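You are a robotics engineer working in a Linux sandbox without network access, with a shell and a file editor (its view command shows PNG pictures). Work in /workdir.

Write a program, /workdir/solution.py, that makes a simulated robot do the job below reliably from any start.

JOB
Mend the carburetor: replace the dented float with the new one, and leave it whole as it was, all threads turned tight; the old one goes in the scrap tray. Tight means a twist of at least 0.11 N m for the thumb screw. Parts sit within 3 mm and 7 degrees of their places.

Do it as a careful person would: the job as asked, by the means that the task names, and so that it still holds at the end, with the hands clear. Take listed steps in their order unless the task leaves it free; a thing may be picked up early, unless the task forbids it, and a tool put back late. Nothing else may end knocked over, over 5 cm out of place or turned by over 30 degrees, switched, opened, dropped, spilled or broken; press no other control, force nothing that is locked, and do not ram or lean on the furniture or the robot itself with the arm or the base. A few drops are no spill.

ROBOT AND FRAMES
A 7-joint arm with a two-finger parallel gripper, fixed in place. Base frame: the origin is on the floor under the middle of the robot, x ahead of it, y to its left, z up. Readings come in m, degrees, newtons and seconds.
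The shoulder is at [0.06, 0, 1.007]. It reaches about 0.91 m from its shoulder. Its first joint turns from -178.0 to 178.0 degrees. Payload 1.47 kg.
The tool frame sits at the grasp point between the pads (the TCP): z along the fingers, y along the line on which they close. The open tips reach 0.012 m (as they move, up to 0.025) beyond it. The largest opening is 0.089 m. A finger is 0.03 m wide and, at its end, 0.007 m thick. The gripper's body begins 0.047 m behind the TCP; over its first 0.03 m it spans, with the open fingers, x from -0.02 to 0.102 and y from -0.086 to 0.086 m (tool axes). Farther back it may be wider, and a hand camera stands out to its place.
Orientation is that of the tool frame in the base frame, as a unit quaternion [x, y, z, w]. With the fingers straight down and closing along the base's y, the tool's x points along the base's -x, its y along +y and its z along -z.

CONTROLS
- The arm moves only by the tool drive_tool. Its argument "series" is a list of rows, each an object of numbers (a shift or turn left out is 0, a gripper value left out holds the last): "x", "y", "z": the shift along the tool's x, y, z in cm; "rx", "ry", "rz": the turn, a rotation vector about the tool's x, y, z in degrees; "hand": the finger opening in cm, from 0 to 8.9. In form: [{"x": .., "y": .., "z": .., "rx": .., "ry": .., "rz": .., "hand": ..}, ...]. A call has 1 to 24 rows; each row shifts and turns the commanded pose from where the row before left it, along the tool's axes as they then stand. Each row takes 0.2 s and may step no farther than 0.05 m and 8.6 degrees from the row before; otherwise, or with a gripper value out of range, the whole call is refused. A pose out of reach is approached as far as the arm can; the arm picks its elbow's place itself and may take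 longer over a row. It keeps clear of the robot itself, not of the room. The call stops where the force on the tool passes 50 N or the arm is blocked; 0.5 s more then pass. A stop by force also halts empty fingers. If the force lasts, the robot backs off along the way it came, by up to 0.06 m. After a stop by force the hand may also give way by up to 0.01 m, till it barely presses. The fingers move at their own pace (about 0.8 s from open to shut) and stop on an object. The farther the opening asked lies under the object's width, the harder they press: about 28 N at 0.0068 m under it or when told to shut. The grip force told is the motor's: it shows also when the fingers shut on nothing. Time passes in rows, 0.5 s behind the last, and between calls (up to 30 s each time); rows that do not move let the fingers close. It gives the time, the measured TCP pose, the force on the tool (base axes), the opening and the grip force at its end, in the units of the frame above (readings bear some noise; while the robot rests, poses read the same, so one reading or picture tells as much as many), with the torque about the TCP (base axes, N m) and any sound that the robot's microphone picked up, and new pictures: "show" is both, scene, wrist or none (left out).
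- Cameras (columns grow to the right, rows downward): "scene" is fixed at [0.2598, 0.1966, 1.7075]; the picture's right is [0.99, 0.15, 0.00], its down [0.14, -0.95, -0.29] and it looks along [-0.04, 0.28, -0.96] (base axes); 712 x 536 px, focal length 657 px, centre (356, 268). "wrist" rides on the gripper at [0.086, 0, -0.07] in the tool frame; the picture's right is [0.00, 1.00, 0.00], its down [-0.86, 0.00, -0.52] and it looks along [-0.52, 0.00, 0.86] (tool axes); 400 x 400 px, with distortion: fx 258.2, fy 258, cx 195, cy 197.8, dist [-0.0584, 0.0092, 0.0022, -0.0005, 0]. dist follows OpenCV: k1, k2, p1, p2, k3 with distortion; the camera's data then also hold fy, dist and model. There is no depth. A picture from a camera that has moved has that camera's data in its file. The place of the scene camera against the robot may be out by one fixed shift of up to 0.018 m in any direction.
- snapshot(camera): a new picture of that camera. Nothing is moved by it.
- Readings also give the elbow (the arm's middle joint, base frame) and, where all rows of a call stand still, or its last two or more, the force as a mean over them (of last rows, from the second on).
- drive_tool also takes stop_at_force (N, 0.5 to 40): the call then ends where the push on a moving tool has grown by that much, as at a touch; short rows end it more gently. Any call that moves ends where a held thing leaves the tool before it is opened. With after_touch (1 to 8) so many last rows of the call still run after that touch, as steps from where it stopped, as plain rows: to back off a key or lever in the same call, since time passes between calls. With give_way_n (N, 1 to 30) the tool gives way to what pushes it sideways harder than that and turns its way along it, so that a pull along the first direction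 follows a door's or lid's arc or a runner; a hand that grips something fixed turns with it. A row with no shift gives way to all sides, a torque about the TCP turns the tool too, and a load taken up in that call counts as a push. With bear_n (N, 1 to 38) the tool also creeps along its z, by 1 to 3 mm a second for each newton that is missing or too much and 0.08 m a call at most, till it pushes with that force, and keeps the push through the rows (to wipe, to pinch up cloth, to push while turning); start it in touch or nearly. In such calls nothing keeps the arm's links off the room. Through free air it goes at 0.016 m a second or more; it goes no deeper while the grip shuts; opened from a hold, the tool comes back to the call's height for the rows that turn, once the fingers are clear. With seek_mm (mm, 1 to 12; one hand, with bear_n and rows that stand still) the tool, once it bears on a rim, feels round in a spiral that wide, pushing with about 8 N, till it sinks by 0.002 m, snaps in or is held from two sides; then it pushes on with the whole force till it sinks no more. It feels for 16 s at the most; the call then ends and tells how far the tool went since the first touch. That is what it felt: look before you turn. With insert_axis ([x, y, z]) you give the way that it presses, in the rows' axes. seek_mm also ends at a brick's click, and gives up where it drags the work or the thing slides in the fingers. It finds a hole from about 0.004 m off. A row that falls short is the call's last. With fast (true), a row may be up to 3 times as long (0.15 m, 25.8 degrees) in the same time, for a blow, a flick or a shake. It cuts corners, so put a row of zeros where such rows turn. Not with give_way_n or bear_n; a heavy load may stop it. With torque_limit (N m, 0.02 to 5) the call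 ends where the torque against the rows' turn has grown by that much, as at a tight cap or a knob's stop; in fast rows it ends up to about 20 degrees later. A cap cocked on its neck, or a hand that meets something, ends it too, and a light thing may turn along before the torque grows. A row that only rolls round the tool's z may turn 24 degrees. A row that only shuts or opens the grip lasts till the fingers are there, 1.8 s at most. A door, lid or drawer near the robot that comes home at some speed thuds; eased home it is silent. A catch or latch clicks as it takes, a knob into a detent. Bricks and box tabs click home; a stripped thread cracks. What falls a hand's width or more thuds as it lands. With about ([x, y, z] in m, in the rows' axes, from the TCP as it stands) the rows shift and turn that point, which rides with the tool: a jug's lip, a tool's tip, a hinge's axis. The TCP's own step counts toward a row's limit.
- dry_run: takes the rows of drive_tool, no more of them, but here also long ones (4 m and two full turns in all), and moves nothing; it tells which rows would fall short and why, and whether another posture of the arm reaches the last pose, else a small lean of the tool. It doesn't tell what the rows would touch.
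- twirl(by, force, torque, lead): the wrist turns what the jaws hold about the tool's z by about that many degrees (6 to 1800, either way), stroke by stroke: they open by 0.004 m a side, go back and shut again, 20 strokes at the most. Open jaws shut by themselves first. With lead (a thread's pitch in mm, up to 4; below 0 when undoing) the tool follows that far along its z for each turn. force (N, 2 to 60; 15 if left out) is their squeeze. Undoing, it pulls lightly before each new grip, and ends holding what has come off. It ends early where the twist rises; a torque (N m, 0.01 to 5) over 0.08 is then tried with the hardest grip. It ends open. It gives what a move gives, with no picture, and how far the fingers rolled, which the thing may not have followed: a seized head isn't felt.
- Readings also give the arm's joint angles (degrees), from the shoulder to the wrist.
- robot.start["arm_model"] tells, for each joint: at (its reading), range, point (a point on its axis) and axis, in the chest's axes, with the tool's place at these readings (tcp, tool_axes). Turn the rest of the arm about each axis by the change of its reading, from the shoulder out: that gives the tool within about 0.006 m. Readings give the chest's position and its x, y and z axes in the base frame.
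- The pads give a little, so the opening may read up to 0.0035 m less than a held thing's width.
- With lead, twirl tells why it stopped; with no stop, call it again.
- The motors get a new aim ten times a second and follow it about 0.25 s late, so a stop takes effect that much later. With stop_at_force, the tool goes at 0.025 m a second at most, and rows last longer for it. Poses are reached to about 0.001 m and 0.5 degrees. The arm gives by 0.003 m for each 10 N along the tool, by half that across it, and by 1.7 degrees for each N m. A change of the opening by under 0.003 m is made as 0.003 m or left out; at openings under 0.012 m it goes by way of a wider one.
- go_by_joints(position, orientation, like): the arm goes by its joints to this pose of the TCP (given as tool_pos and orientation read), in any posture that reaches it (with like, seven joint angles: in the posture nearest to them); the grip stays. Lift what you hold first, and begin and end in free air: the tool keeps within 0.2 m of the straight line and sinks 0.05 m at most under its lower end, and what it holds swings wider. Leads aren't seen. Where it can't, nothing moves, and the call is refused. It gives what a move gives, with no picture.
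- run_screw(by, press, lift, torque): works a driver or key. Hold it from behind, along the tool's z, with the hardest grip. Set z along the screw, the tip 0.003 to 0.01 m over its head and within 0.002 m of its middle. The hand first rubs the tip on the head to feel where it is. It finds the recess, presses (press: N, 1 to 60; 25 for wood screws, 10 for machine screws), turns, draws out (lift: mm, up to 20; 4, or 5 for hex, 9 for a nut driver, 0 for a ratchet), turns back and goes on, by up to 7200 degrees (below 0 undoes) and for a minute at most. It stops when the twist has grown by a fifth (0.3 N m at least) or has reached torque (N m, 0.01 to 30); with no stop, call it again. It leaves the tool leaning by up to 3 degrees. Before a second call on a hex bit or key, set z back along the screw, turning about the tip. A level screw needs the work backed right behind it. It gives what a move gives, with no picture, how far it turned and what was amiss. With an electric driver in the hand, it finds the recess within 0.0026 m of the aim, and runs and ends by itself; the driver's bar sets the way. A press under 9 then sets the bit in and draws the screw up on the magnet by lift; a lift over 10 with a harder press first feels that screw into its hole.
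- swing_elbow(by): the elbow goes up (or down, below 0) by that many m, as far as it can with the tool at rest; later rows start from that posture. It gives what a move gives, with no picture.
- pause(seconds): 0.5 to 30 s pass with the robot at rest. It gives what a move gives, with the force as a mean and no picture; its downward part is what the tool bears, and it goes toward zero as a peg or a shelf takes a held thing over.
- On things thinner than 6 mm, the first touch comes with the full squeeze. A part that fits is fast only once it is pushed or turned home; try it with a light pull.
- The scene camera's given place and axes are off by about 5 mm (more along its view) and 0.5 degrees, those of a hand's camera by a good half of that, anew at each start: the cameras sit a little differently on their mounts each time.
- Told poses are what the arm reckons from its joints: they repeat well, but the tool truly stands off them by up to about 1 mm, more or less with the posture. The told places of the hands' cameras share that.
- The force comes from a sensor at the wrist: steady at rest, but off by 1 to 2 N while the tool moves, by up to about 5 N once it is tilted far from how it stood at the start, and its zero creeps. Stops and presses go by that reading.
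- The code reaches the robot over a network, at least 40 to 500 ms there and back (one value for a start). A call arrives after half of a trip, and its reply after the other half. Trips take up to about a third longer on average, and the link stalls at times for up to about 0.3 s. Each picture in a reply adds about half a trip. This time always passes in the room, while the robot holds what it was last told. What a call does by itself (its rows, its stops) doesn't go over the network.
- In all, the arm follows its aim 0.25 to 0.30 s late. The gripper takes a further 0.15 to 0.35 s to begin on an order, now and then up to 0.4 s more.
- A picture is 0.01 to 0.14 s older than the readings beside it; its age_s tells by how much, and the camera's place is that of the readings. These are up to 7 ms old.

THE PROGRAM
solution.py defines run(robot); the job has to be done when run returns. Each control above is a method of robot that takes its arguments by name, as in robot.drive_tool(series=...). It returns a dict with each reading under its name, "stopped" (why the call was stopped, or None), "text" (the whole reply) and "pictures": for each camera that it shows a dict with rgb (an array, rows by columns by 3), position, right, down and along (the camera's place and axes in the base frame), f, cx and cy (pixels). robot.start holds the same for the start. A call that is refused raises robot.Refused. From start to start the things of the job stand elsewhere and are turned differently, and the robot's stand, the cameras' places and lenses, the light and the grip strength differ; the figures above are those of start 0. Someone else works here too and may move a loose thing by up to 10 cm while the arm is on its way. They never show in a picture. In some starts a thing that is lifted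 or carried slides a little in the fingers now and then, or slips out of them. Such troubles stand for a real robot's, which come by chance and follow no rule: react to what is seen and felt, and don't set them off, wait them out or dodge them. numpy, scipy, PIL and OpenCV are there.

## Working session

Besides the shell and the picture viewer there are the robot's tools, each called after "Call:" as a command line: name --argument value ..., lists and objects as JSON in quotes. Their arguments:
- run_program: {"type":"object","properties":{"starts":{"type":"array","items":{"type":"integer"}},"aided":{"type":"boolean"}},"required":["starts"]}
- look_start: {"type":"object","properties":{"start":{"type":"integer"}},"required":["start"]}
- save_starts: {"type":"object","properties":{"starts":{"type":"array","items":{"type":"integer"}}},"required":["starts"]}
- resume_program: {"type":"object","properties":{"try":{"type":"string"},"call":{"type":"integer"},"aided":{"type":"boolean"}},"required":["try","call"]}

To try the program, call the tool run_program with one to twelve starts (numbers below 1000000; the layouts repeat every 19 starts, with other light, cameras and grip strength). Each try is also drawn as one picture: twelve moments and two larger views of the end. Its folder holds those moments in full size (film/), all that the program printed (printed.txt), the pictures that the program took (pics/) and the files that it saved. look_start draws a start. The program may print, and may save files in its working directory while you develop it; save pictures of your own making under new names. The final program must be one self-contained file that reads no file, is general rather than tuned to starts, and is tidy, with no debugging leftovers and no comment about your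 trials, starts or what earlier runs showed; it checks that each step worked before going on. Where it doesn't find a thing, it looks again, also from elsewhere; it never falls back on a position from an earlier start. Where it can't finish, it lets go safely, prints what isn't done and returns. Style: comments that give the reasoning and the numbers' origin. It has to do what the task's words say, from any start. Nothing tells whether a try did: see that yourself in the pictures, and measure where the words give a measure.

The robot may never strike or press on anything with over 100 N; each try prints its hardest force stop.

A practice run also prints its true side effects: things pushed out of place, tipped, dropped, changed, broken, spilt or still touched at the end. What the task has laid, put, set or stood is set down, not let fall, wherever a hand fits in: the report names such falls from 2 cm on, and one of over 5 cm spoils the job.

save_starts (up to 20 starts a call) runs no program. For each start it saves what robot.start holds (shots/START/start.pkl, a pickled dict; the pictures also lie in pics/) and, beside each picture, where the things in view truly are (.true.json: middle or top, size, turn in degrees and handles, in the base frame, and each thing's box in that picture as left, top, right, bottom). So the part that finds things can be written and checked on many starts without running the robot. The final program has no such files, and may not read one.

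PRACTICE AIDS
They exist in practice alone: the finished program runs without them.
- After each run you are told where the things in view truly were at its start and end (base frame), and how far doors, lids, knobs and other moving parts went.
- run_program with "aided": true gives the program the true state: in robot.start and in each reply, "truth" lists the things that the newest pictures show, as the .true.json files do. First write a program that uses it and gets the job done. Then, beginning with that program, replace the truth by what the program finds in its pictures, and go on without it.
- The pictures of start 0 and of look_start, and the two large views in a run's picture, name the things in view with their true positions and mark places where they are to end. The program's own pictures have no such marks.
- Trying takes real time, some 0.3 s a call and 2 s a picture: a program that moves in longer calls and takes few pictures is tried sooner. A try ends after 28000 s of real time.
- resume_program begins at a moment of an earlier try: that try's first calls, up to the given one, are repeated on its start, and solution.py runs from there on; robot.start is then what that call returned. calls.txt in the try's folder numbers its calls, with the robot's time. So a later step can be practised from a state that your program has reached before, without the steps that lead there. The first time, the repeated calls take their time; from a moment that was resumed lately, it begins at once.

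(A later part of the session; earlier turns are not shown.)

View /workdir/v/leaf7.png

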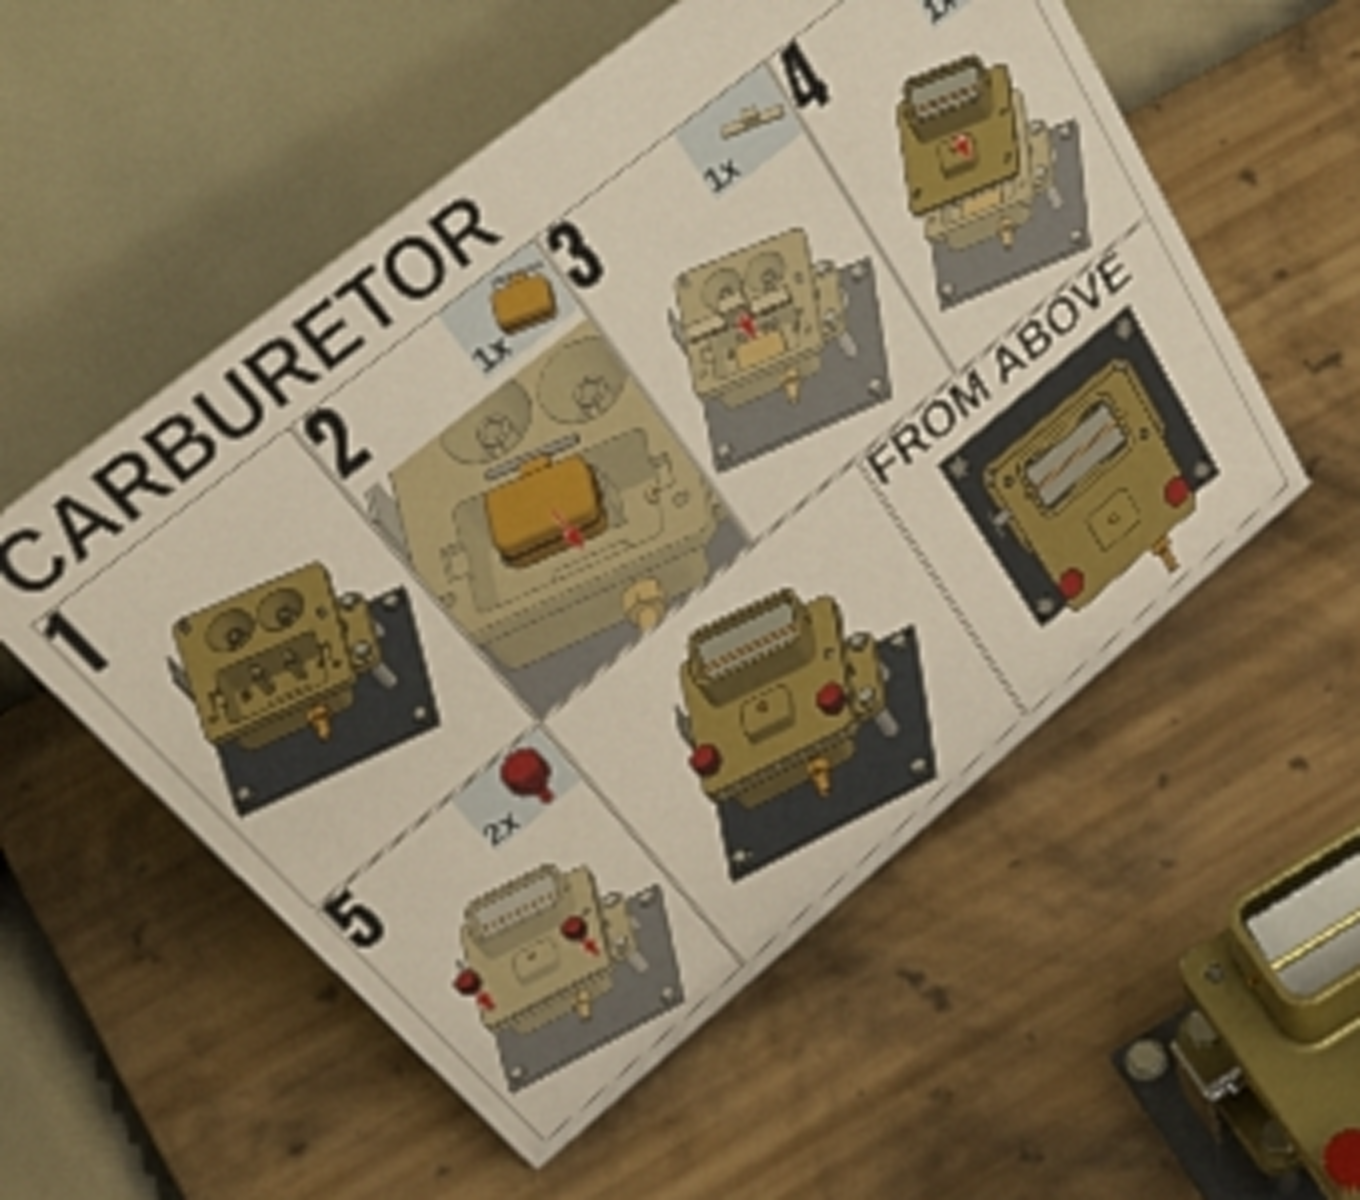

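```bash
cd /workdir; mkdir -p dev; cat > dev/base.py <<'EOF'
import numpy as np, cv2, pickle, json
from scipy.spatial.transform import Rotation as Rot

def rz(d):
    return Rot.from_euler('z', d, degrees=True).as_matrix()
def down(yaw, tilt=0.0):
    # tool y along base direction yaw+180 ; camera on the -y side of a frame turned by yaw
    R = rz(yaw) @ np.array([[0,-1,0],[-1,0,0],[0,0,-1.0]])
    return R @ Rot.from_euler('y', tilt, degrees=True).as_matrix()
class Arm:
    def __init__(s, robot):
        s.r = robot; s.n=0; s.take(robot.start); s.shots=[]
    def take(s, o):
        s.o=o; s.p=np.array(o['tool_pos'],float); s.R=Rot.from_quat(o['orientation']).as_matrix()
        return o
    def log(s, tag):
        o=s.o
        print(tag, 't',o['clock'],'p',o['tool_pos'],'F',o['contact_force'],'T',o['ft_torque'],'w',o['grip_width'],o['grip_force'],'stop',o['stopped'], 'J',o['joint angles'])
    def move(s, p=None, R=None, hand=None, step=0.04, turn=8.0, **kw):
        p = s.p if p is None else np.array(p,float); R = s.R if R is None else R
        while True:
            d=p-s.p; rv=Rot.from_matrix(s.R.T@R).as_rotvec()
            n=max(1,int(np.ceil(max(np.linalg.norm(d)/step, np.degrees(np.linalg.norm(rv))/turn))))
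            rows=[];Rk=s.R
            for k in range(min(n,24)):
                sh=Rk.T@d/n*100; r=np.degrees(rv)/n
                row=dict(x=sh[0],y=sh[1],z=sh[2],rx=r[0],ry=r[1],rz=r[2])
                if hand is not None: row['hand']=hand*100
                rows.append({a:float(b) for a,b in row.items()}); Rk=Rk@Rot.from_rotvec(rv/n).as_matrix()
            o=s.take(s.r.drive_tool(series=rows,**kw))
            if n<=24 or o['stopped']: return o
    def hand(s,w):
        return s.take(s.r.drive_tool(series=[dict(hand=w*100)]))
    def snap(s,tag,cam='wrist'):
        o=s.r.snapshot(camera=cam)
        pic=o['pictures'][cam]
        s.shots.append(dict(tag=tag,pic=pic,p=s.p,R=s.R,truth=o.get('truth'),w=s.o['grip_width']))
        pickle.dump(s.shots,open('shots.pkl','wb'))
        return o
def find(truth,name):
    t = truth['things'] if isinstance(truth,dict) else truth
    return [x for x in t if x['name']==name]
EOF
cat dev/base.py > solution.py; cat >> solution.py <<'EOF'
def run(robot):
    a=Arm(robot)
    print(robot.start['truth'])
    h=find(robot.start['truth'],'air horn')[0]
    yaw=h['yaw']; O=np.array(h['centre'][:2]+[0.0])
    W=lambda x,y,z: O+rz(yaw)@np.array([x,y,z])
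    a.move(W(0,-0.03,1.05),down(yaw)); a.log('over'); print(a.o['text']); o=a.snap('high'); print(o['text'],o.keys())
    a.move(W(0,0.03,0.95),down(yaw,-20)); a.log('t'); a.snap('tilt-20')
    a.move(W(0,-0.02,0.93),down(yaw,20)); a.log('t'); a.snap('tilt20')
    a.move(W(0,-0.04,0.90),down(yaw)); a.log('t'); a.snap('low')
    a.move(W(0.17,0.0,0.90),down(yaw)); a.log('t'); a.snap('float')
    a.move(W(0.17,0.0,0.78),down(yaw)); a.log('t'); a.snap('float')
    a.move(W(0.17,0.07,0.80),down(yaw)); a.log('t'); a.snap('block')
    a.move(W(0.17,0.0,0.90),down(yaw))
    a.move(W(0.05,-0.04,0.90),down(yaw),hand=0.04); a.log('t'); a.snap('screw')
    a.move(W(0.05,-0.04,0.866),down(yaw)); a.log('t'); a.snap('screw')
    a.hand(0.0); a.log('shut'); a.snap('shut')
    a.hand(0.04); a.log('open')
EOF
```

```text
(no output)
```

Call:
run_program --starts '[1]' --aided true

```text
start 1: the program ran to its end; ended at 17 s after 22 calls; force stops 1, the hardest at 74 N; side effects: cb top is still touched; picture: runs/002_start1/film.png
truly, at the start (base frame, m): new float middle [0.496, -0.225, 0.73], turned 178.0 degrees; air horn middle [0.466, -0.07, 0.854], turned -90.0 degrees; thumb screw middle [0.426, -0.02, 0.843], turned -90.0 degrees; thumb screw middle [0.426, -0.12, 0.843], turned -90.0 degrees; scrap top [0.563, 0.122, 0.724], turned -90.0 degrees; screw block middle [0.56, -0.24, 0.729], turned -90.0 degrees; scrap tray middle [0.563, 0.122, 0.734], turned -90.0 degrees; leaflet middle [0.765, -0.072, 0.853], turned -87.0 degrees
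truly, at the end (base frame, m): new float middle [0.496, -0.225, 0.73], turned 178.0 degrees; air horn middle [0.466, -0.07, 0.854], turned -90.0 degrees; thumb screw middle [0.426, -0.02, 0.843], turned -90.0 degrees; thumb screw middle [0.426, -0.12, 0.843], turned -90.0 degrees; scrap top [0.563, 0.122, 0.724], turned -90.0 degrees; screw block middle [0.56, -0.24, 0.729], turned -90.0 degrees; scrap tray middle [0.563, 0.122, 0.734], turned -90.0 degrees; leaflet middle [0.765, -0.072, 0.853], turned -87.0 degrees; lead boot middle [0.368, -0.445, 0.729], turned -91.0 degrees; coil lead middle [0.492, -0.474, 0.816]; lead boot middle [0.4, -0.511, 0.729], turned 0.0 degrees; lead boot middle [0.482, -0.54, 0.865], turned -90.0 degrees; lead boot middle [0.334, -0.511, 0.729], turned 0.0 degrees
0, 'tilt': 0, 'foot_top_z': [0.72, 0.748]}, {'name': 'leaflet', 'centre': [0.765, -0.072, 0.853], 'size': [0.42, 0.193, 0.265], 'yaw': -87.0, 'tilt': 0, 'foot_top_z': [0.72, 0.985]}]
over t 1.0 p [0.4366, -0.07, 1.0506] F [-0.1, -0.3, 0.4] T [0.04, -0.02, 0.0] w 0.0888 0.0 stop None J [69.2, -45.3, -56.0, 119.3, -36.0, 90.3, -157.1]
clock: 1.0
tool_pos: [0.4366, -0.07, 1.0506]
orientation: [0.0, 1.0, 0.0, -0.002]
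contact_force: [-0.1, -0.3, 0.4]
ft_torque: [0.04, -0.02, 0.0]
grip_width: 0.0888
grip_force: 0.0
joint angles: [69.2, -45.3, -56.0, 119.3, -36.0, 90.3, -157.1]
elbow: [0.034, -0.1911, 1.2339]
joints allow a turn about the tool's z of: [360.0, -50.0]
chest position: [0.0, 0.0, 1.0071]
chest axes: [[1.0, 0.0, 0.0], [0.0, 1.0, 0.0], [0.0, 0.0, 1.0]]
taken dict_keys(['stopped', 'text', 'taken', 'truth', 'pictures'])
t t 2.3 p [0.4962, -0.0703, 0.9496] F [-0.2, 0.1, 0.4] T [-0.02, 0.01, -0.01] w 0.0888 0.1 stop None J [66.3, -50.0, -67.7, 138.9, -58.6, 55.5, -148.2]
t t 4.1 p [0.4464, -0.0698, 0.9299] F [0.1, -0.3, 0.2] T [0.06, -0.01, -0.03] w 0.0888 0.0 stop None J [93.9, -39.4, -87.4, 115.2, -34.4, 90.7, -159.0]
t t 5.4 p [0.4255, -0.0701, 0.8998] F [0.0, 0.3, -0.1] T [-0.02, 0.0, 0.0] w 0.0888 0.0 stop None J [67.7, -47.1, -70.2, 139.4, -47.6, 69.0, -153.1]
t t 7.1 p [0.4658, -0.2409, 0.8997] F [-0.1, -0.2, 0.1] T [0.03, -0.02, 0.0] w 0.0888 0.2 stop None J [72.7, -48.5, -88.1, 118.8, -51.8, 72.9, -173.8]
t t 8.5 p [0.4655, -0.2391, 0.78] F [-0.1, -0.3, 0.2] T [0.04, -0.01, 0.0] w 0.0888 0.1 stop None J [80.3, -54.6, -104.8, 123.1, -64.6, 60.6, -168.1]
t t 9.6 p [0.5369, -0.2404, 0.8] F [-0.3, -0.1, 0.2] T [0.0, -0.05, -0.01] w 0.0888 0.0 stop None J [93.9, -57.6, -107.0, 108.2, -61.6, 66.3, -168.9]
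t t 12.6 p [0.4263, -0.1196, 0.8996] F [-0.3, 0.1, -0.1] T [0.0, -0.03, 0.0] w 0.0396 0.0 stop None J [64.5, -48.0, -73.0, 136.8, -49.3, 70.1, -159.3]
t t 13.7 p [0.4256, -0.1191, 0.8749] F [-0.6, 0.0, 0.6] T [0.03, -0.05, 0.0] w 0.0396 0.4 stop stopped in row 1: the force on the tool passed its limit at 74 N (the readings are from after the stop); the commanded pose is now the measured one J [66.7, -47.4, -77.6, 137.9, -51.0, 67.2, -159.4]
shut t 15.4 p [0.4259, -0.1199, 0.8749] F [-0.4, -2.2, 0.7] T [0.03, -0.02, -0.01] w 0.0199 27.8 stop None J [66.6, -47.4, -77.6, 137.8, -51.1, 67.2, -159.4]
open t 16.9 p [0.4259, -0.1199, 0.8747] F [-0.2, -2.3, -0.6] T [-0.03, -0.05, -0.01] w 0.0391 0.0 stop None J [66.6, -47.3, -77.6, 137.9, -51.1, 67.2, -159.4]
```

```bash
cd /workdir; ls runs/002_start1 runs/002_start1/*/; cat runs/002_start1/calls.txt | cut -c1-200; cat > dev/mont.py <<'EOF'
import sys,pickle,cv2,numpy as np
def mont(ims,cols,out,scale=1,tags=None):
    ims=[cv2.resize(i,None,fx=scale,fy=scale,interpolation=cv2.INTER_CUBIC) for i in ims]
    h=max(i.shape[0] for i in ims);w=max(i.shape[1] for i in ims)
    rows=(len(ims)+cols-1)//cols
    M=np.zeros((rows*h,cols*w,3),np.uint8)
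    for k,i in enumerate(ims):
        i=np.ascontiguousarray(i[...,::-1])
        if tags: cv2.putText(i,str(tags[k]),(4,16),0,0.55,(0,255,255),1,cv2.LINE_AA)
        M[k//cols*h:k//cols*h+i.shape[0],k%cols*w:k%cols*w+i.shape[1]]=i
    cv2.imwrite(out,M)
if __name__=='__main__':
    S=pickle.load(open(sys.argv[1]+'/shots.pkl','rb'))
    idx=eval(sys.argv[2]) if len(sys.argv)>2 and sys.argv[2]!='all' else range(len(S))
    sc=float(sys.argv[3]) if len(sys.argv)>3 else 1
    cols=int(sys.argv[4]) if len(sys.argv)>4 else 4
    mont([S[i]['pic']['rgb'] for i in idx],cols,'v/m.png',sc,[f"{i} {S[i]['tag']}" for i in idx])
EOF
python3 dev/mont.py runs/002_start1 all 1.25 4
```

```text
runs/002_start1:
calls.txt
film
film.png
pics
printed.txt
shots.pkl
solution.py

runs/002_start1/film/:
00_0s.png
01_0s.png
02_5s.png
03_5s.png
04_5s.png
05_11s.png
06_11s.png
07_17s.png
08_17s.png
09_17s.png
10_17s.png
11_17s.png

runs/002_start1/pics/:
000_scene.json
000_scene.png
000_wrist.json
000_wrist.png
002_wrist.json
002_wrist.png
004_wrist.json
004_wrist.png
006_wrist.json
006_wrist.png
009_wrist.json
009_wrist.png
011_wrist.json
011_wrist.png
013_wrist.json
013_wrist.png
015_wrist.json
015_wrist.png
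019_wrist.json
019_wrist.png
021_wrist.json
021_wrist.png
023_wrist.json
023_wrist.png
1 1.0 s drive_tool
2 1.1 s snapshot
3 2.3 s drive_tool
4 2.4 s snapshot
5 4.1 s drive_tool
6 4.2 s snapshot
7 5.4 s drive_tool
8 5.5 s snapshot
9 7.1 s drive_tool
10 7.1 s snapshot
11 8.5 s drive_tool
12 8.6 s snapshot
13 9.6 s drive_tool
14 9.7 s snapshot
15 11.1 s drive_tool
16 12.6 s drive_tool
17 12.6 s snapshot
18 13.7 s drive_tool
19 13.7 s snapshot
20 15.4 s drive_tool
21 15.4 s snapshot
22 16.9 s drive_tool
```

View /workdir/v/m.png

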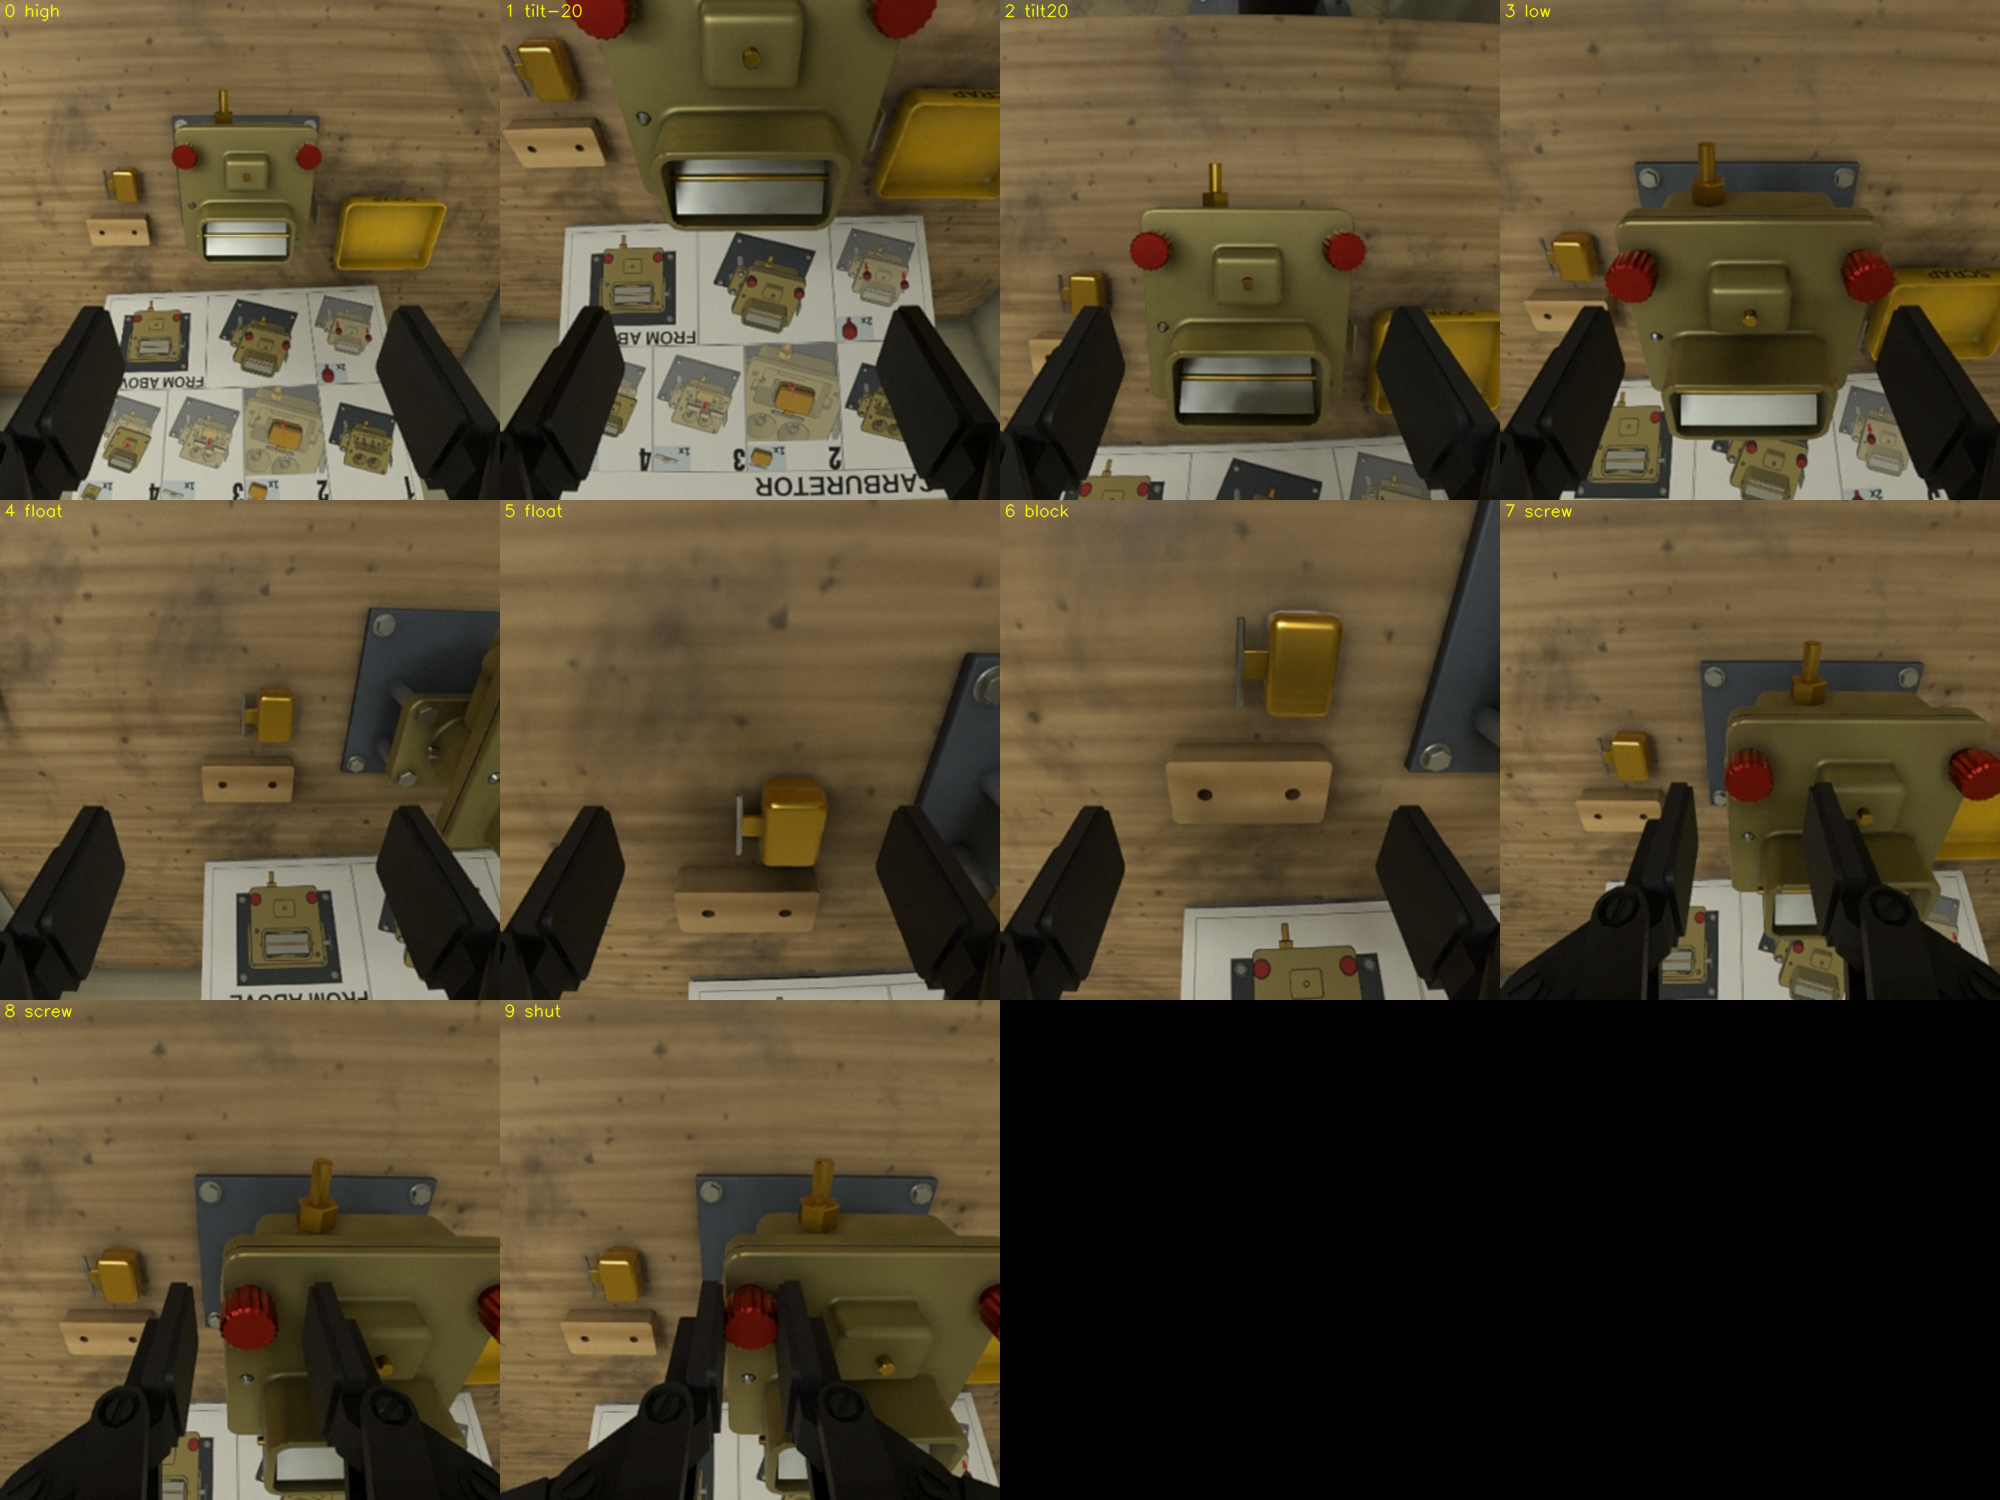

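```bash
cd /workdir; cat dev/base.py > solution.py; cat >> solution.py <<'EOF'
def run(robot):
    a=Arm(robot)
    h=find(robot.start['truth'],'air horn')[0]
    yaw=h['yaw']; O=np.array(h['centre'][:2]+[0.0])
    W=lambda x,y,z: O+rz(yaw)@np.array([x,y,z])
    a.move(W(-0.16,-0.06,1.0),down(yaw))
    a.move(W(-0.18,-0.06,0.77),down(yaw))
    for w in (0.089,0.07,0.055,0.04,0.028,0.015,0.0):
        a.move(W(-0.18,-0.06,0.755),hand=w); a.hand(w)
        a.move(W(-0.18,-0.06,0.725),step=0.0015,stop_at_force=3); a.log('table %g'%w)
        a.move(W(-0.18,-0.06,0.755)); a.snap('w%g'%w)
    print(a.o['text'])
    a.move(W(-0.18,-0.06,0.92))
    for x,y,z in ((0.033,-0.012,0.875),(0,-0.035,0.89),(-0.025,0.035,0.915)):
        a.move(W(x,y,0.92)); a.move(W(x,y,z))
        a.move(W(x,y,z-0.03),step=0.0015,stop_at_force=3); a.log('probe %g %g'%(x,y))
        a.move(W(x,y,0.92))
    a.move(W(0.05,-0.04,0.90),down(yaw),hand=0.03); a.hand(0.03)
    a.move(W(0.05,-0.04,0.88))
    a.move(W(0.05,-0.04,0.85),step=0.0015,stop_at_force=3); a.log('screw')
    a.move(W(0.05,-0.04,0.872))
    a.log('at'); print(a.o['text'])
    for k in range(3):
        a.take(robot.twirl(by=-720,force=30,lead=-1.0)); print(a.o['text']); o=a.snap('tw'); print(find(o['truth'],'thumb screw'))
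        if a.o['grip_force']>5: break
EOF
```

```text
(no output)
```

Call:
run_program --starts '[1]' --aided true

```text
start 1: the program ran to its end; ended at 253 s after 61 calls; force stops 0; side effects: none; picture: runs/003_start1/film.png
truly, at the start (base frame, m): new float middle [0.496, -0.225, 0.73], turned 178.0 degrees; air horn middle [0.466, -0.07, 0.854], turned -90.0 degrees; thumb screw middle [0.426, -0.02, 0.843], turned -90.0 degrees; thumb screw middle [0.426, -0.12, 0.843], turned -90.0 degrees; scrap top [0.563, 0.122, 0.724], turned -90.0 degrees; screw block middle [0.56, -0.24, 0.729], turned -90.0 degrees; scrap tray middle [0.563, 0.122, 0.734], turned -90.0 degrees; leaflet middle [0.765, -0.072, 0.853], turned -87.0 degrees
truly, at the end (base frame, m): new float middle [0.496, -0.225, 0.73], turned 178.0 degrees; air horn middle [0.466, -0.07, 0.854], turned -90.0 degrees; thumb screw middle [0.426, -0.02, 0.843], turned -90.0 degrees; thumb screw middle [0.426, -0.12, 0.849], turned -91.0 degrees; scrap top [0.563, 0.122, 0.724], turned -90.0 degrees; screw block middle [0.56, -0.24, 0.729], turned -90.0 degrees; scrap tray middle [0.563, 0.122, 0.734], turned -90.0 degrees; leaflet middle [0.765, -0.072, 0.853], turned -87.0 degrees; lead boot middle [0.368, -0.445, 0.729], turned -91.0 degrees; coil lead middle [0.492, -0.474, 0.816]; lead boot middle [0.4, -0.511, 0.729], turned 0.0 degrees; lead boot middle [0.482, -0.54, 0.865], turned -90.0 degrees; lead boot middle [0.334, -0.511, 0.729], turned 0.0 degrees
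ue: [0.01, -0.01, -0.01]
grip_width: 0.03
grip_force: 0.1
joint angles: [63.9, -39.8, -77.2, 139.2, -45.8, 61.0, -163.0]
elbow: [0.0272, -0.183, 1.24]
joints allow a turn about the tool's z of: [360.0, -20.0]
chest position: [0.0, 0.0, 1.0071]
chest axes: [[1.0, 0.0, 0.0], [0.0, 1.0, 0.0], [0.0, 0.0, 1.0]]
clock: 129.9
tool_pos: [0.4265, -0.1197, 0.8741]
orientation: [-0.004, 1.0, -0.004, -0.001]
contact_force: [0.1, 0.2, 0.3]
mean force: [0.15, 0.09, 0.2]
ft_torque: [-0.03, 0.02, 0.0]
grip_width: 0.0295
grip_force: 0.0
joint angles: [53.3, -23.5, -69.7, 141.1, -29.2, 51.3, -175.9]
elbow: [0.0399, -0.1099, 1.2828]
chest position: [0.0, 0.0, 1.0071]
chest axes: [[1.0, 0.0, 0.0], [0.0, 1.0, 0.0], [0.0, 0.0, 1.0]]
fingers rolled: -720.0
strokes: 5
[{'name': 'thumb screw', 'centre': [0.426, -0.02, 0.843], 'size': [0.02, 0.02, 0.033], 'yaw': -90.0, 'tilt': 0, 'foot_top_z': [0.827, 0.86]}, {'name': 'thumb screw', 'centre': [0.426, -0.12, 0.845], 'size': [0.02, 0.02, 0.033], 'yaw': -90.0, 'tilt': 0, 'foot_top_z': [0.829, 0.862]}]
clock: 191.4
tool_pos: [0.426, -0.1198, 0.8761]
orientation: [-0.005, 1.0, -0.004, -0.001]
contact_force: [0.0, -0.1, 0.4]
mean force: [0.02, -0.07, 0.42]
ft_torque: [0.03, 0.01, 0.0]
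grip_width: 0.0295
grip_force: 0.1
joint angles: [53.5, -24.4, -69.6, 141.0, -30.2, 52.0, -175.3]
elbow: [0.0368, -0.1129, 1.281]
chest position: [0.0, 0.0, 1.0071]
chest axes: [[1.0, 0.0, 0.0], [0.0, 1.0, 0.0], [0.0, 0.0, 1.0]]
fingers rolled: -720.0
strokes: 5
[{'name': 'thumb screw', 'centre': [0.426, -0.02, 0.843], 'size': [0.02, 0.02, 0.033], 'yaw': -90.0, 'tilt': 0, 'foot_top_z': [0.827, 0.86]}, {'name': 'thumb screw', 'centre': [0.426, -0.12, 0.847], 'size': [0.02, 0.02, 0.033], 'yaw': -90.0, 'tilt': 0, 'foot_top_z': [0.831, 0.864]}]
clock: 253.0
tool_pos: [0.4262, -0.1199, 0.8774]
orientation: [-0.007, 1.0, -0.003, 0.002]
contact_force: [0.0, -0.2, 0.8]
mean force: [-0.01, -0.27, 0.5]
ft_torque: [0.04, 0.01, 0.0]
grip_width: 0.0295
grip_force: 0.1
joint angles: [53.1, -24.6, -69.3, 141.0, -29.9, 52.0, -175.7]
elbow: [0.036, -0.1142, 1.281]
chest position: [0.0, 0.0, 1.0071]
chest axes: [[1.0, 0.0, 0.0], [0.0, 1.0, 0.0], [0.0, 0.0, 1.0]]
fingers rolled: -720.0
strokes: 5
[{'name': 'thumb screw', 'centre': [0.426, -0.02, 0.843], 'size': [0.02, 0.02, 0.033], 'yaw': -90.0, 'tilt': 0, 'foot_top_z': [0.827, 0.86]}, {'name': 'thumb screw', 'centre': [0.426, -0.12, 0.849], 'size': [0.02, 0.02, 0.033], 'yaw': -91.0, 'tilt': 0, 'foot_top_z': [0.833, 0.866]}]
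```

```bash
cd /workdir; grep -E "^(table|probe|screw|at )" runs/003_start1/printed.txt | cut -c1-260; tail -8 runs/003_start1/calls.txt
```

```text
table 0.089 t 9.3 p [0.4061, 0.1101, 0.7323] F [-0.2, -0.3, 0.2] T [0.04, -0.02, 0.0] w 0.0888 0.0 stop stopped in row 17: the force on the tool changed by as much as was asked; the commanded pose now lies on the row's line, as far along as the tool got J [135
table 0.07 t 15.5 p [0.4061, 0.1097, 0.7386] F [-0.2, -0.6, 1.0] T [0.05, -0.03, -0.01] w 0.0701 0.0 stop stopped in row 13: the force on the tool changed by as much as was asked; the commanded pose now lies on the row's line, as far along as the tool got J [1
table 0.055 t 21.2 p [0.4063, 0.1103, 0.7422] F [-0.3, -0.3, 0.7] T [0.03, -0.05, -0.01] w 0.0548 0.1 stop stopped in row 11: the force on the tool changed by as much as was asked; the commanded pose now lies on the row's line, as far along as the tool got J [
table 0.04 t 26.8 p [0.4066, 0.1101, 0.7442] F [0.3, -0.3, 0.6] T [0.04, 0.04, 0.0] w 0.04 0.0 stop stopped in row 9: the force on the tool changed by as much as was asked; the commanded pose now lies on the row's line, as far along as the tool got J [129.9, -
table 0.028 t 32.1 p [0.4067, 0.1099, 0.745] F [-0.2, 0.0, 0.9] T [0.0, -0.02, -0.01] w 0.0281 0.1 stop stopped in row 9: the force on the tool changed by as much as was asked; the commanded pose now lies on the row's line, as far along as the tool got J [129.
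table 0.015 t 37.5 p [0.4069, 0.1099, 0.7452] F [-0.3, -0.3, 0.5] T [0.04, -0.02, 0.0] w 0.0149 0.0 stop stopped in row 9: the force on the tool changed by as much as was asked; the commanded pose now lies on the row's line, as far along as the tool got J [128
table 0 t 42.9 p [0.4063, 0.1099, 0.7443] F [0.3, 0.3, 0.7] T [-0.04, 0.05, -0.01] w 0.0 22.1 stop stopped in row 9: the force on the tool changed by as much as was asked; the commanded pose now lies on the row's line, as far along as the tool got J [128.8, -2
probe 0.033 -0.012 t 50.6 p [0.4546, -0.1024, 0.8651] F [-0.2, -0.1, 0.9] T [0.02, -0.01, -0.01] w 0.0 23.1 stop stopped in row 9: the force on the tool changed by as much as was asked; the commanded pose now lies on the row's line, as far along as the tool go
probe 0 -0.035 t 54.8 p [0.4308, -0.07, 0.8881] F [-0.1, 0.1, 0.6] T [0.0, 0.01, 0.0] w 0.0 22.7 stop stopped in row 4: the force on the tool changed by as much as was asked; the commanded pose now lies on the row's line, as far along as the tool got J [67.1, 
probe -0.025 0.035 t 61.6 p [0.5007, -0.0444, 0.8939] F [0.3, -0.2, 1.0] T [0.02, 0.08, 0.0] w 0.0 21.9 stop stopped in row 18: the force on the tool changed by as much as was asked; the commanded pose now lies on the row's line, as far along as the tool got J
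screw t 68.1 p [0.4259, -0.1203, 0.866] F [0.1, -0.2, 1.1] T [0.04, 0.05, 0.0] w 0.03 0.0 stop stopped in row 12: the force on the tool changed by as much as was asked; the commanded pose now lies on the row's line, as far along as the tool got J [64.5, -39.6,
at t 68.9 p [0.4263, -0.12, 0.8722] F [0.0, -0.1, 0.4] T [0.01, -0.01, -0.01] w 0.03 0.1 stop None J [63.9, -39.8, -77.2, 139.2, -45.8, 61.0, -163.0]
54 68.1 s drive_tool
55 68.9 s drive_tool
56 129.9 s twirl
57 129.9 s snapshot
58 191.4 s twirl
59 191.5 s snapshot
60 253.0 s twirl
61 253.1 s snapshot
```

```bash
cd /workdir; cat dev/base.py > solution.py; cat >> solution.py <<'EOF'
def short(o):
    return ' | '.join(l for l in o['text'].split('\n') if not l.startswith(('chest','elbow','joint angles')))
def run(robot):
    a=Arm(robot)
    yaw=-90; O=np.array([0.466,-0.07,0.0])
    W=lambda x,y,z: O+rz(yaw)@np.array([x,y,z])
    def undo():
        for k in range(4):
            a.take(robot.twirl(by=-1800,force=30,lead=-1.0)); print(short(a.o)); o=a.snap('tw'); print([(t['centre'],t['yaw'],t['tilt']) for t in find(o['truth'],'thumb screw')])
            if a.o['grip_force']>5: break
    def park(x):
        a.move(a.p+[0,0,0.03]); a.log('lift'); a.snap('held')
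        a.move(W(x,0.094,0.91),down(yaw)); a.move(W(x,0.094,0.80)); a.snap('overblock')
        a.move(W(x,0.094,0.786))
        a.move(W(x,0.094,0.76),step=0.0015,stop_at_force=3); a.log('park'); a.snap('parked')
        a.hand(0.032); a.move(W(x,0.094,0.82)); o=a.snap('left'); print([(t['centre'],t['yaw'],t['tilt']) for t in find(o['truth'],'thumb screw')])
        a.move(W(x,0.094,0.91))
    undo(); park(0.19)
    a.move(W(-0.05,-0.04,0.91)); a.snap('hole'); a.move(W(-0.05,-0.04,0.88));a.move(W(-0.05,-0.04,0.871))
    undo(); park(0.15)
    a.move(W(0,-0.02,0.93),down(yaw,20),hand=0.089); a.snap('horn')
    a.move(W(0,-0.0,0.92),down(yaw)); a.snap('horn')
EOF
```

```text
(no output)
```

Call:
resume_program --try "runs/003_start1" --call 60 --aided true

```text
start 1: the program ran to its end; ended at 484 s after 40 calls; force stops 0; side effects: none; picture: runs/004_start1/film.png
truly, at the start (base frame, m): new float middle [0.496, -0.225, 0.73], turned 178.0 degrees; air horn middle [0.466, -0.07, 0.854], turned -90.0 degrees; thumb screw middle [0.426, -0.02, 0.843], turned -90.0 degrees; thumb screw middle [0.426, -0.12, 0.843], turned -90.0 degrees; scrap top [0.563, 0.122, 0.724], turned -90.0 degrees; screw block middle [0.56, -0.24, 0.729], turned -90.0 degrees; scrap tray middle [0.563, 0.122, 0.734], turned -90.0 degrees; leaflet middle [0.765, -0.072, 0.853], turned -87.0 degrees
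truly, at the end (base frame, m): new float middle [0.496, -0.225, 0.73], turned 178.0 degrees; air horn middle [0.466, -0.07, 0.854], turned -90.0 degrees; thumb screw middle [0.563, -0.227, 0.748], turned -89.0 degrees; thumb screw middle [0.56, -0.26, 0.74], turned 88.0 degrees; scrap top [0.563, 0.122, 0.724], turned -90.0 degrees; screw block middle [0.56, -0.239, 0.729], turned -90.0 degrees; scrap tray middle [0.563, 0.122, 0.734], turned -90.0 degrees; leaflet middle [0.765, -0.072, 0.853], turned -87.0 degrees; coil lead middle [0.492, -0.474, 0.816]; lead boot middle [0.368, -0.445, 0.729], turned -91.0 degrees
clock: 271.0 | tool_pos: [0.4259, -0.1201, 0.883] | orientation: [-0.007, 1.0, -0.003, 0.002] | contact_force: [0.1, -0.5, 0.3] | ft_torque: [0.08, 0.03, -0.01] | grip_width: 0.0199 | grip_force: 27.6 | fingers rolled: -180.0 | strokes: 2 | stopped: it has come off its thread and is still held
[([0.426, -0.02, 0.843], -90.0, 0), ([0.426, -0.12, 0.855], 88.0, 1)]
lift t 271.9 p [0.4254, -0.1195, 0.914] F [0.3, -0.7, 0.6] T [0.09, 0.06, 0.0] w 0.0199 27.8 stop None J [56.4, -36.5, -67.6, 137.2, -38.0, 64.1, -168.5]
park t 279.4 p [0.5593, -0.2605, 0.7687] F [0.2, -0.8, 1.0] T [0.1, 0.03, 0.0] w 0.0199 27.8 stop stopped in row 16: the force on the tool changed by as much as was asked; the commanded pose now lies on the row's line, as far along as the tool got J [98.9, -63.3, -110.8, 100.9, -65.4, 66.6, -170.5]
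[([0.426, -0.02, 0.843], -90.0, 0), ([0.56, -0.26, 0.74], 88.0, 0)]
clock: 362.1 | tool_pos: [0.426, -0.0197, 0.874] | orientation: [-0.175, 0.985, -0.008, 0.0] | contact_force: [0.0, -0.6, 0.6] | mean force: [0.06, -0.34, 0.46] | ft_torque: [0.08, 0.02, -0.01] | grip_width: 0.0295 | grip_force: 0.1 | fingers rolled: -920.0 | strokes: 6
[([0.426, -0.02, 0.846], 110.0, 0), ([0.56, -0.26, 0.74], 88.0, 0)]
clock: 424.4 | tool_pos: [0.4257, -0.0197, 0.8755] | orientation: [-0.177, 0.984, -0.007, 0.006] | contact_force: [0.0, -0.4, 0.2] | mean force: [-0.09, -0.55, 0.4] | ft_torque: [0.05, 0.02, 0.0] | grip_width: 0.0295 | grip_force: 0.0 | fingers rolled: -720.0 | strokes: 5
[([0.426, -0.02, 0.848], 109.0, 0), ([0.56, -0.26, 0.74], 88.0, 0)]
clock: 469.7 | tool_pos: [0.4262, -0.019, 0.8824] | orientation: [-0.178, 0.984, -0.006, 0.004] | contact_force: [0.0, -0.2, 0.5] | ft_torque: [0.03, 0.01, 0.0] | grip_width: 0.0199 | grip_force: 28.0 | fingers rolled: -540.0 | strokes: 4 | stopped: it has come off its thread and is still held
[([0.426, -0.019, 0.855], -72.0, 1), ([0.56, -0.26, 0.74], 88.0, 0)]
lift t 470.6 p [0.427, -0.0195, 0.913] F [0.3, -0.6, 0.8] T [0.08, 0.04, -0.01] w 0.0199 28.6 stop None J [68.7, -40.6, -64.4, 140.4, -40.8, 65.8, -170.4]
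park t 477.1 p [0.5599, -0.2202, 0.7772] F [0.0, -0.6, 1.6] T [0.07, 0.02, 0.0] w 0.0192 27.4 stop stopped in row 8: the force on the tool changed by as much as was asked; the commanded pose now lies on the row's line, as far along as the tool got J [101.6, -56.8, -113.2, 105.7, -60.6, 62.6, -167.3]
[([0.563, -0.227, 0.748], -89.0, 90), ([0.56, -0.26, 0.74], 88.0, 0)]
```

```bash
cd /workdir; cat runs/004_start1/calls.txt | tr '\n' ';'; python3 -c "
import pickle
S=pickle.load(open('runs/004_start1/shots.pkl','rb'))
print([(i,s['tag']) for i,s in enumerate(S)])"; python3 dev/mont.py runs/004_start1 "[1,2,3,4,5,9,10,11,12,13,14]" 1.25 4
```

```text
1 1.6 s drive_tool;2 3.6 s drive_tool;3 4.4 s drive_tool;4 5.2 s drive_tool;5 9.3 s drive_tool;6 10.1 s drive_tool;7 10.1 s snapshot;8 11.6 s drive_tool;9 12.4 s drive_tool;10 15.5 s drive_tool;11 16.4 s drive_tool;12 16.4 s snapshot;13 17.7 s drive_tool;14 18.5 s drive_tool;15 21.2 s drive_tool;16 22.2 s drive_tool;17 22.3 s snapshot;18 23.6 s drive_tool;19 24.4 s drive_tool;20 26.8 s drive_tool;21 27.6 s drive_tool;22 27.7 s snapshot;23 28.9 s drive_tool;24 29.8 s drive_tool;25 32.1 s drive_tool;26 33.0 s drive_tool;27 33.0 s snapshot;28 34.2 s drive_tool;29 35.1 s drive_tool;30 37.5 s drive_tool;31 38.3 s drive_tool;32 38.3 s snapshot;33 39.6 s drive_tool;34 40.4 s drive_tool;35 42.9 s drive_tool;36 43.7 s drive_tool;37 43.7 s snapshot;38 45.4 s drive_tool;39 47.2 s drive_tool;40 48.2 s drive_tool;41 50.6 s drive_tool;42 51.6 s drive_tool;43 52.6 s drive_tool;44 53.6 s drive_tool;45 54.8 s drive_tool;46 55.6 s drive_tool;47 56.7 s drive_tool;48 57.5 s drive_tool;49 61.6 s drive_tool;50 62.4 s drive_tool;51 63.6 s drive_tool;52 64.4 s drive_tool;53 65.2 s drive_tool;54 68.1 s drive_tool;55 68.9 s drive_tool;56 129.9 s twirl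;57 129.9 s snapshot;58 191.4 s twirl;59 191.5 s snapshot;60 253.0 s twirl;61 271.0 s twirl;62 271.0 s snapshot;63 271.9 s drive_tool;64 272.0 s snapshot;65 273.6 s drive_tool;66 274.8 s drive_tool;67 274.9 s snapshot;68 275.7 s drive_tool;69 279.4 s drive_tool;70 279.4 s snapshot;71 280.7 s drive_tool;72 281.8 s drive_tool;73 281.9 s snapshot;74 283.1 s drive_tool;75 285.3 s drive_tool;76 285.3 s snapshot;77 286.2 s drive_tool;78 287.0 s drive_tool;79 362.1 s twirl;80 362.2 s snapshot;81 424.4 s twirl;82 424.5 s snapshot;83 469.7 s twirl;84 469.8 s snapshot;85 470.6 s drive_tool;86 470.6 s snapshot;87 472.7 s drive_tool;88 473.9 s drive_tool;89 474.0 s snapshot;90 474.8 s drive_tool;91 477.1 s drive_tool;92 477.1 s snapshot;93 478.4 s drive_tool;94 479.4 s drive_tool;95 479.4 s snapshot;96 480.7 s drive_tool;97 482.3 s drive_tool;98 482.3 s snapshot;99 483.6 s drive_tool;100 483.6 s snapshot;[(0, 'tw'), (1, 'held'), (2, 'overblock'), (3, 'parked'), (4, 'left'), (5, 'hole'), (6, 'tw'), (7, 'tw'), (8, 'tw'), (9, 'held'), (10, 'overblock'), (11, 'parked'), (12, 'left'), (13, 'horn'), (14, 'horn')]
```

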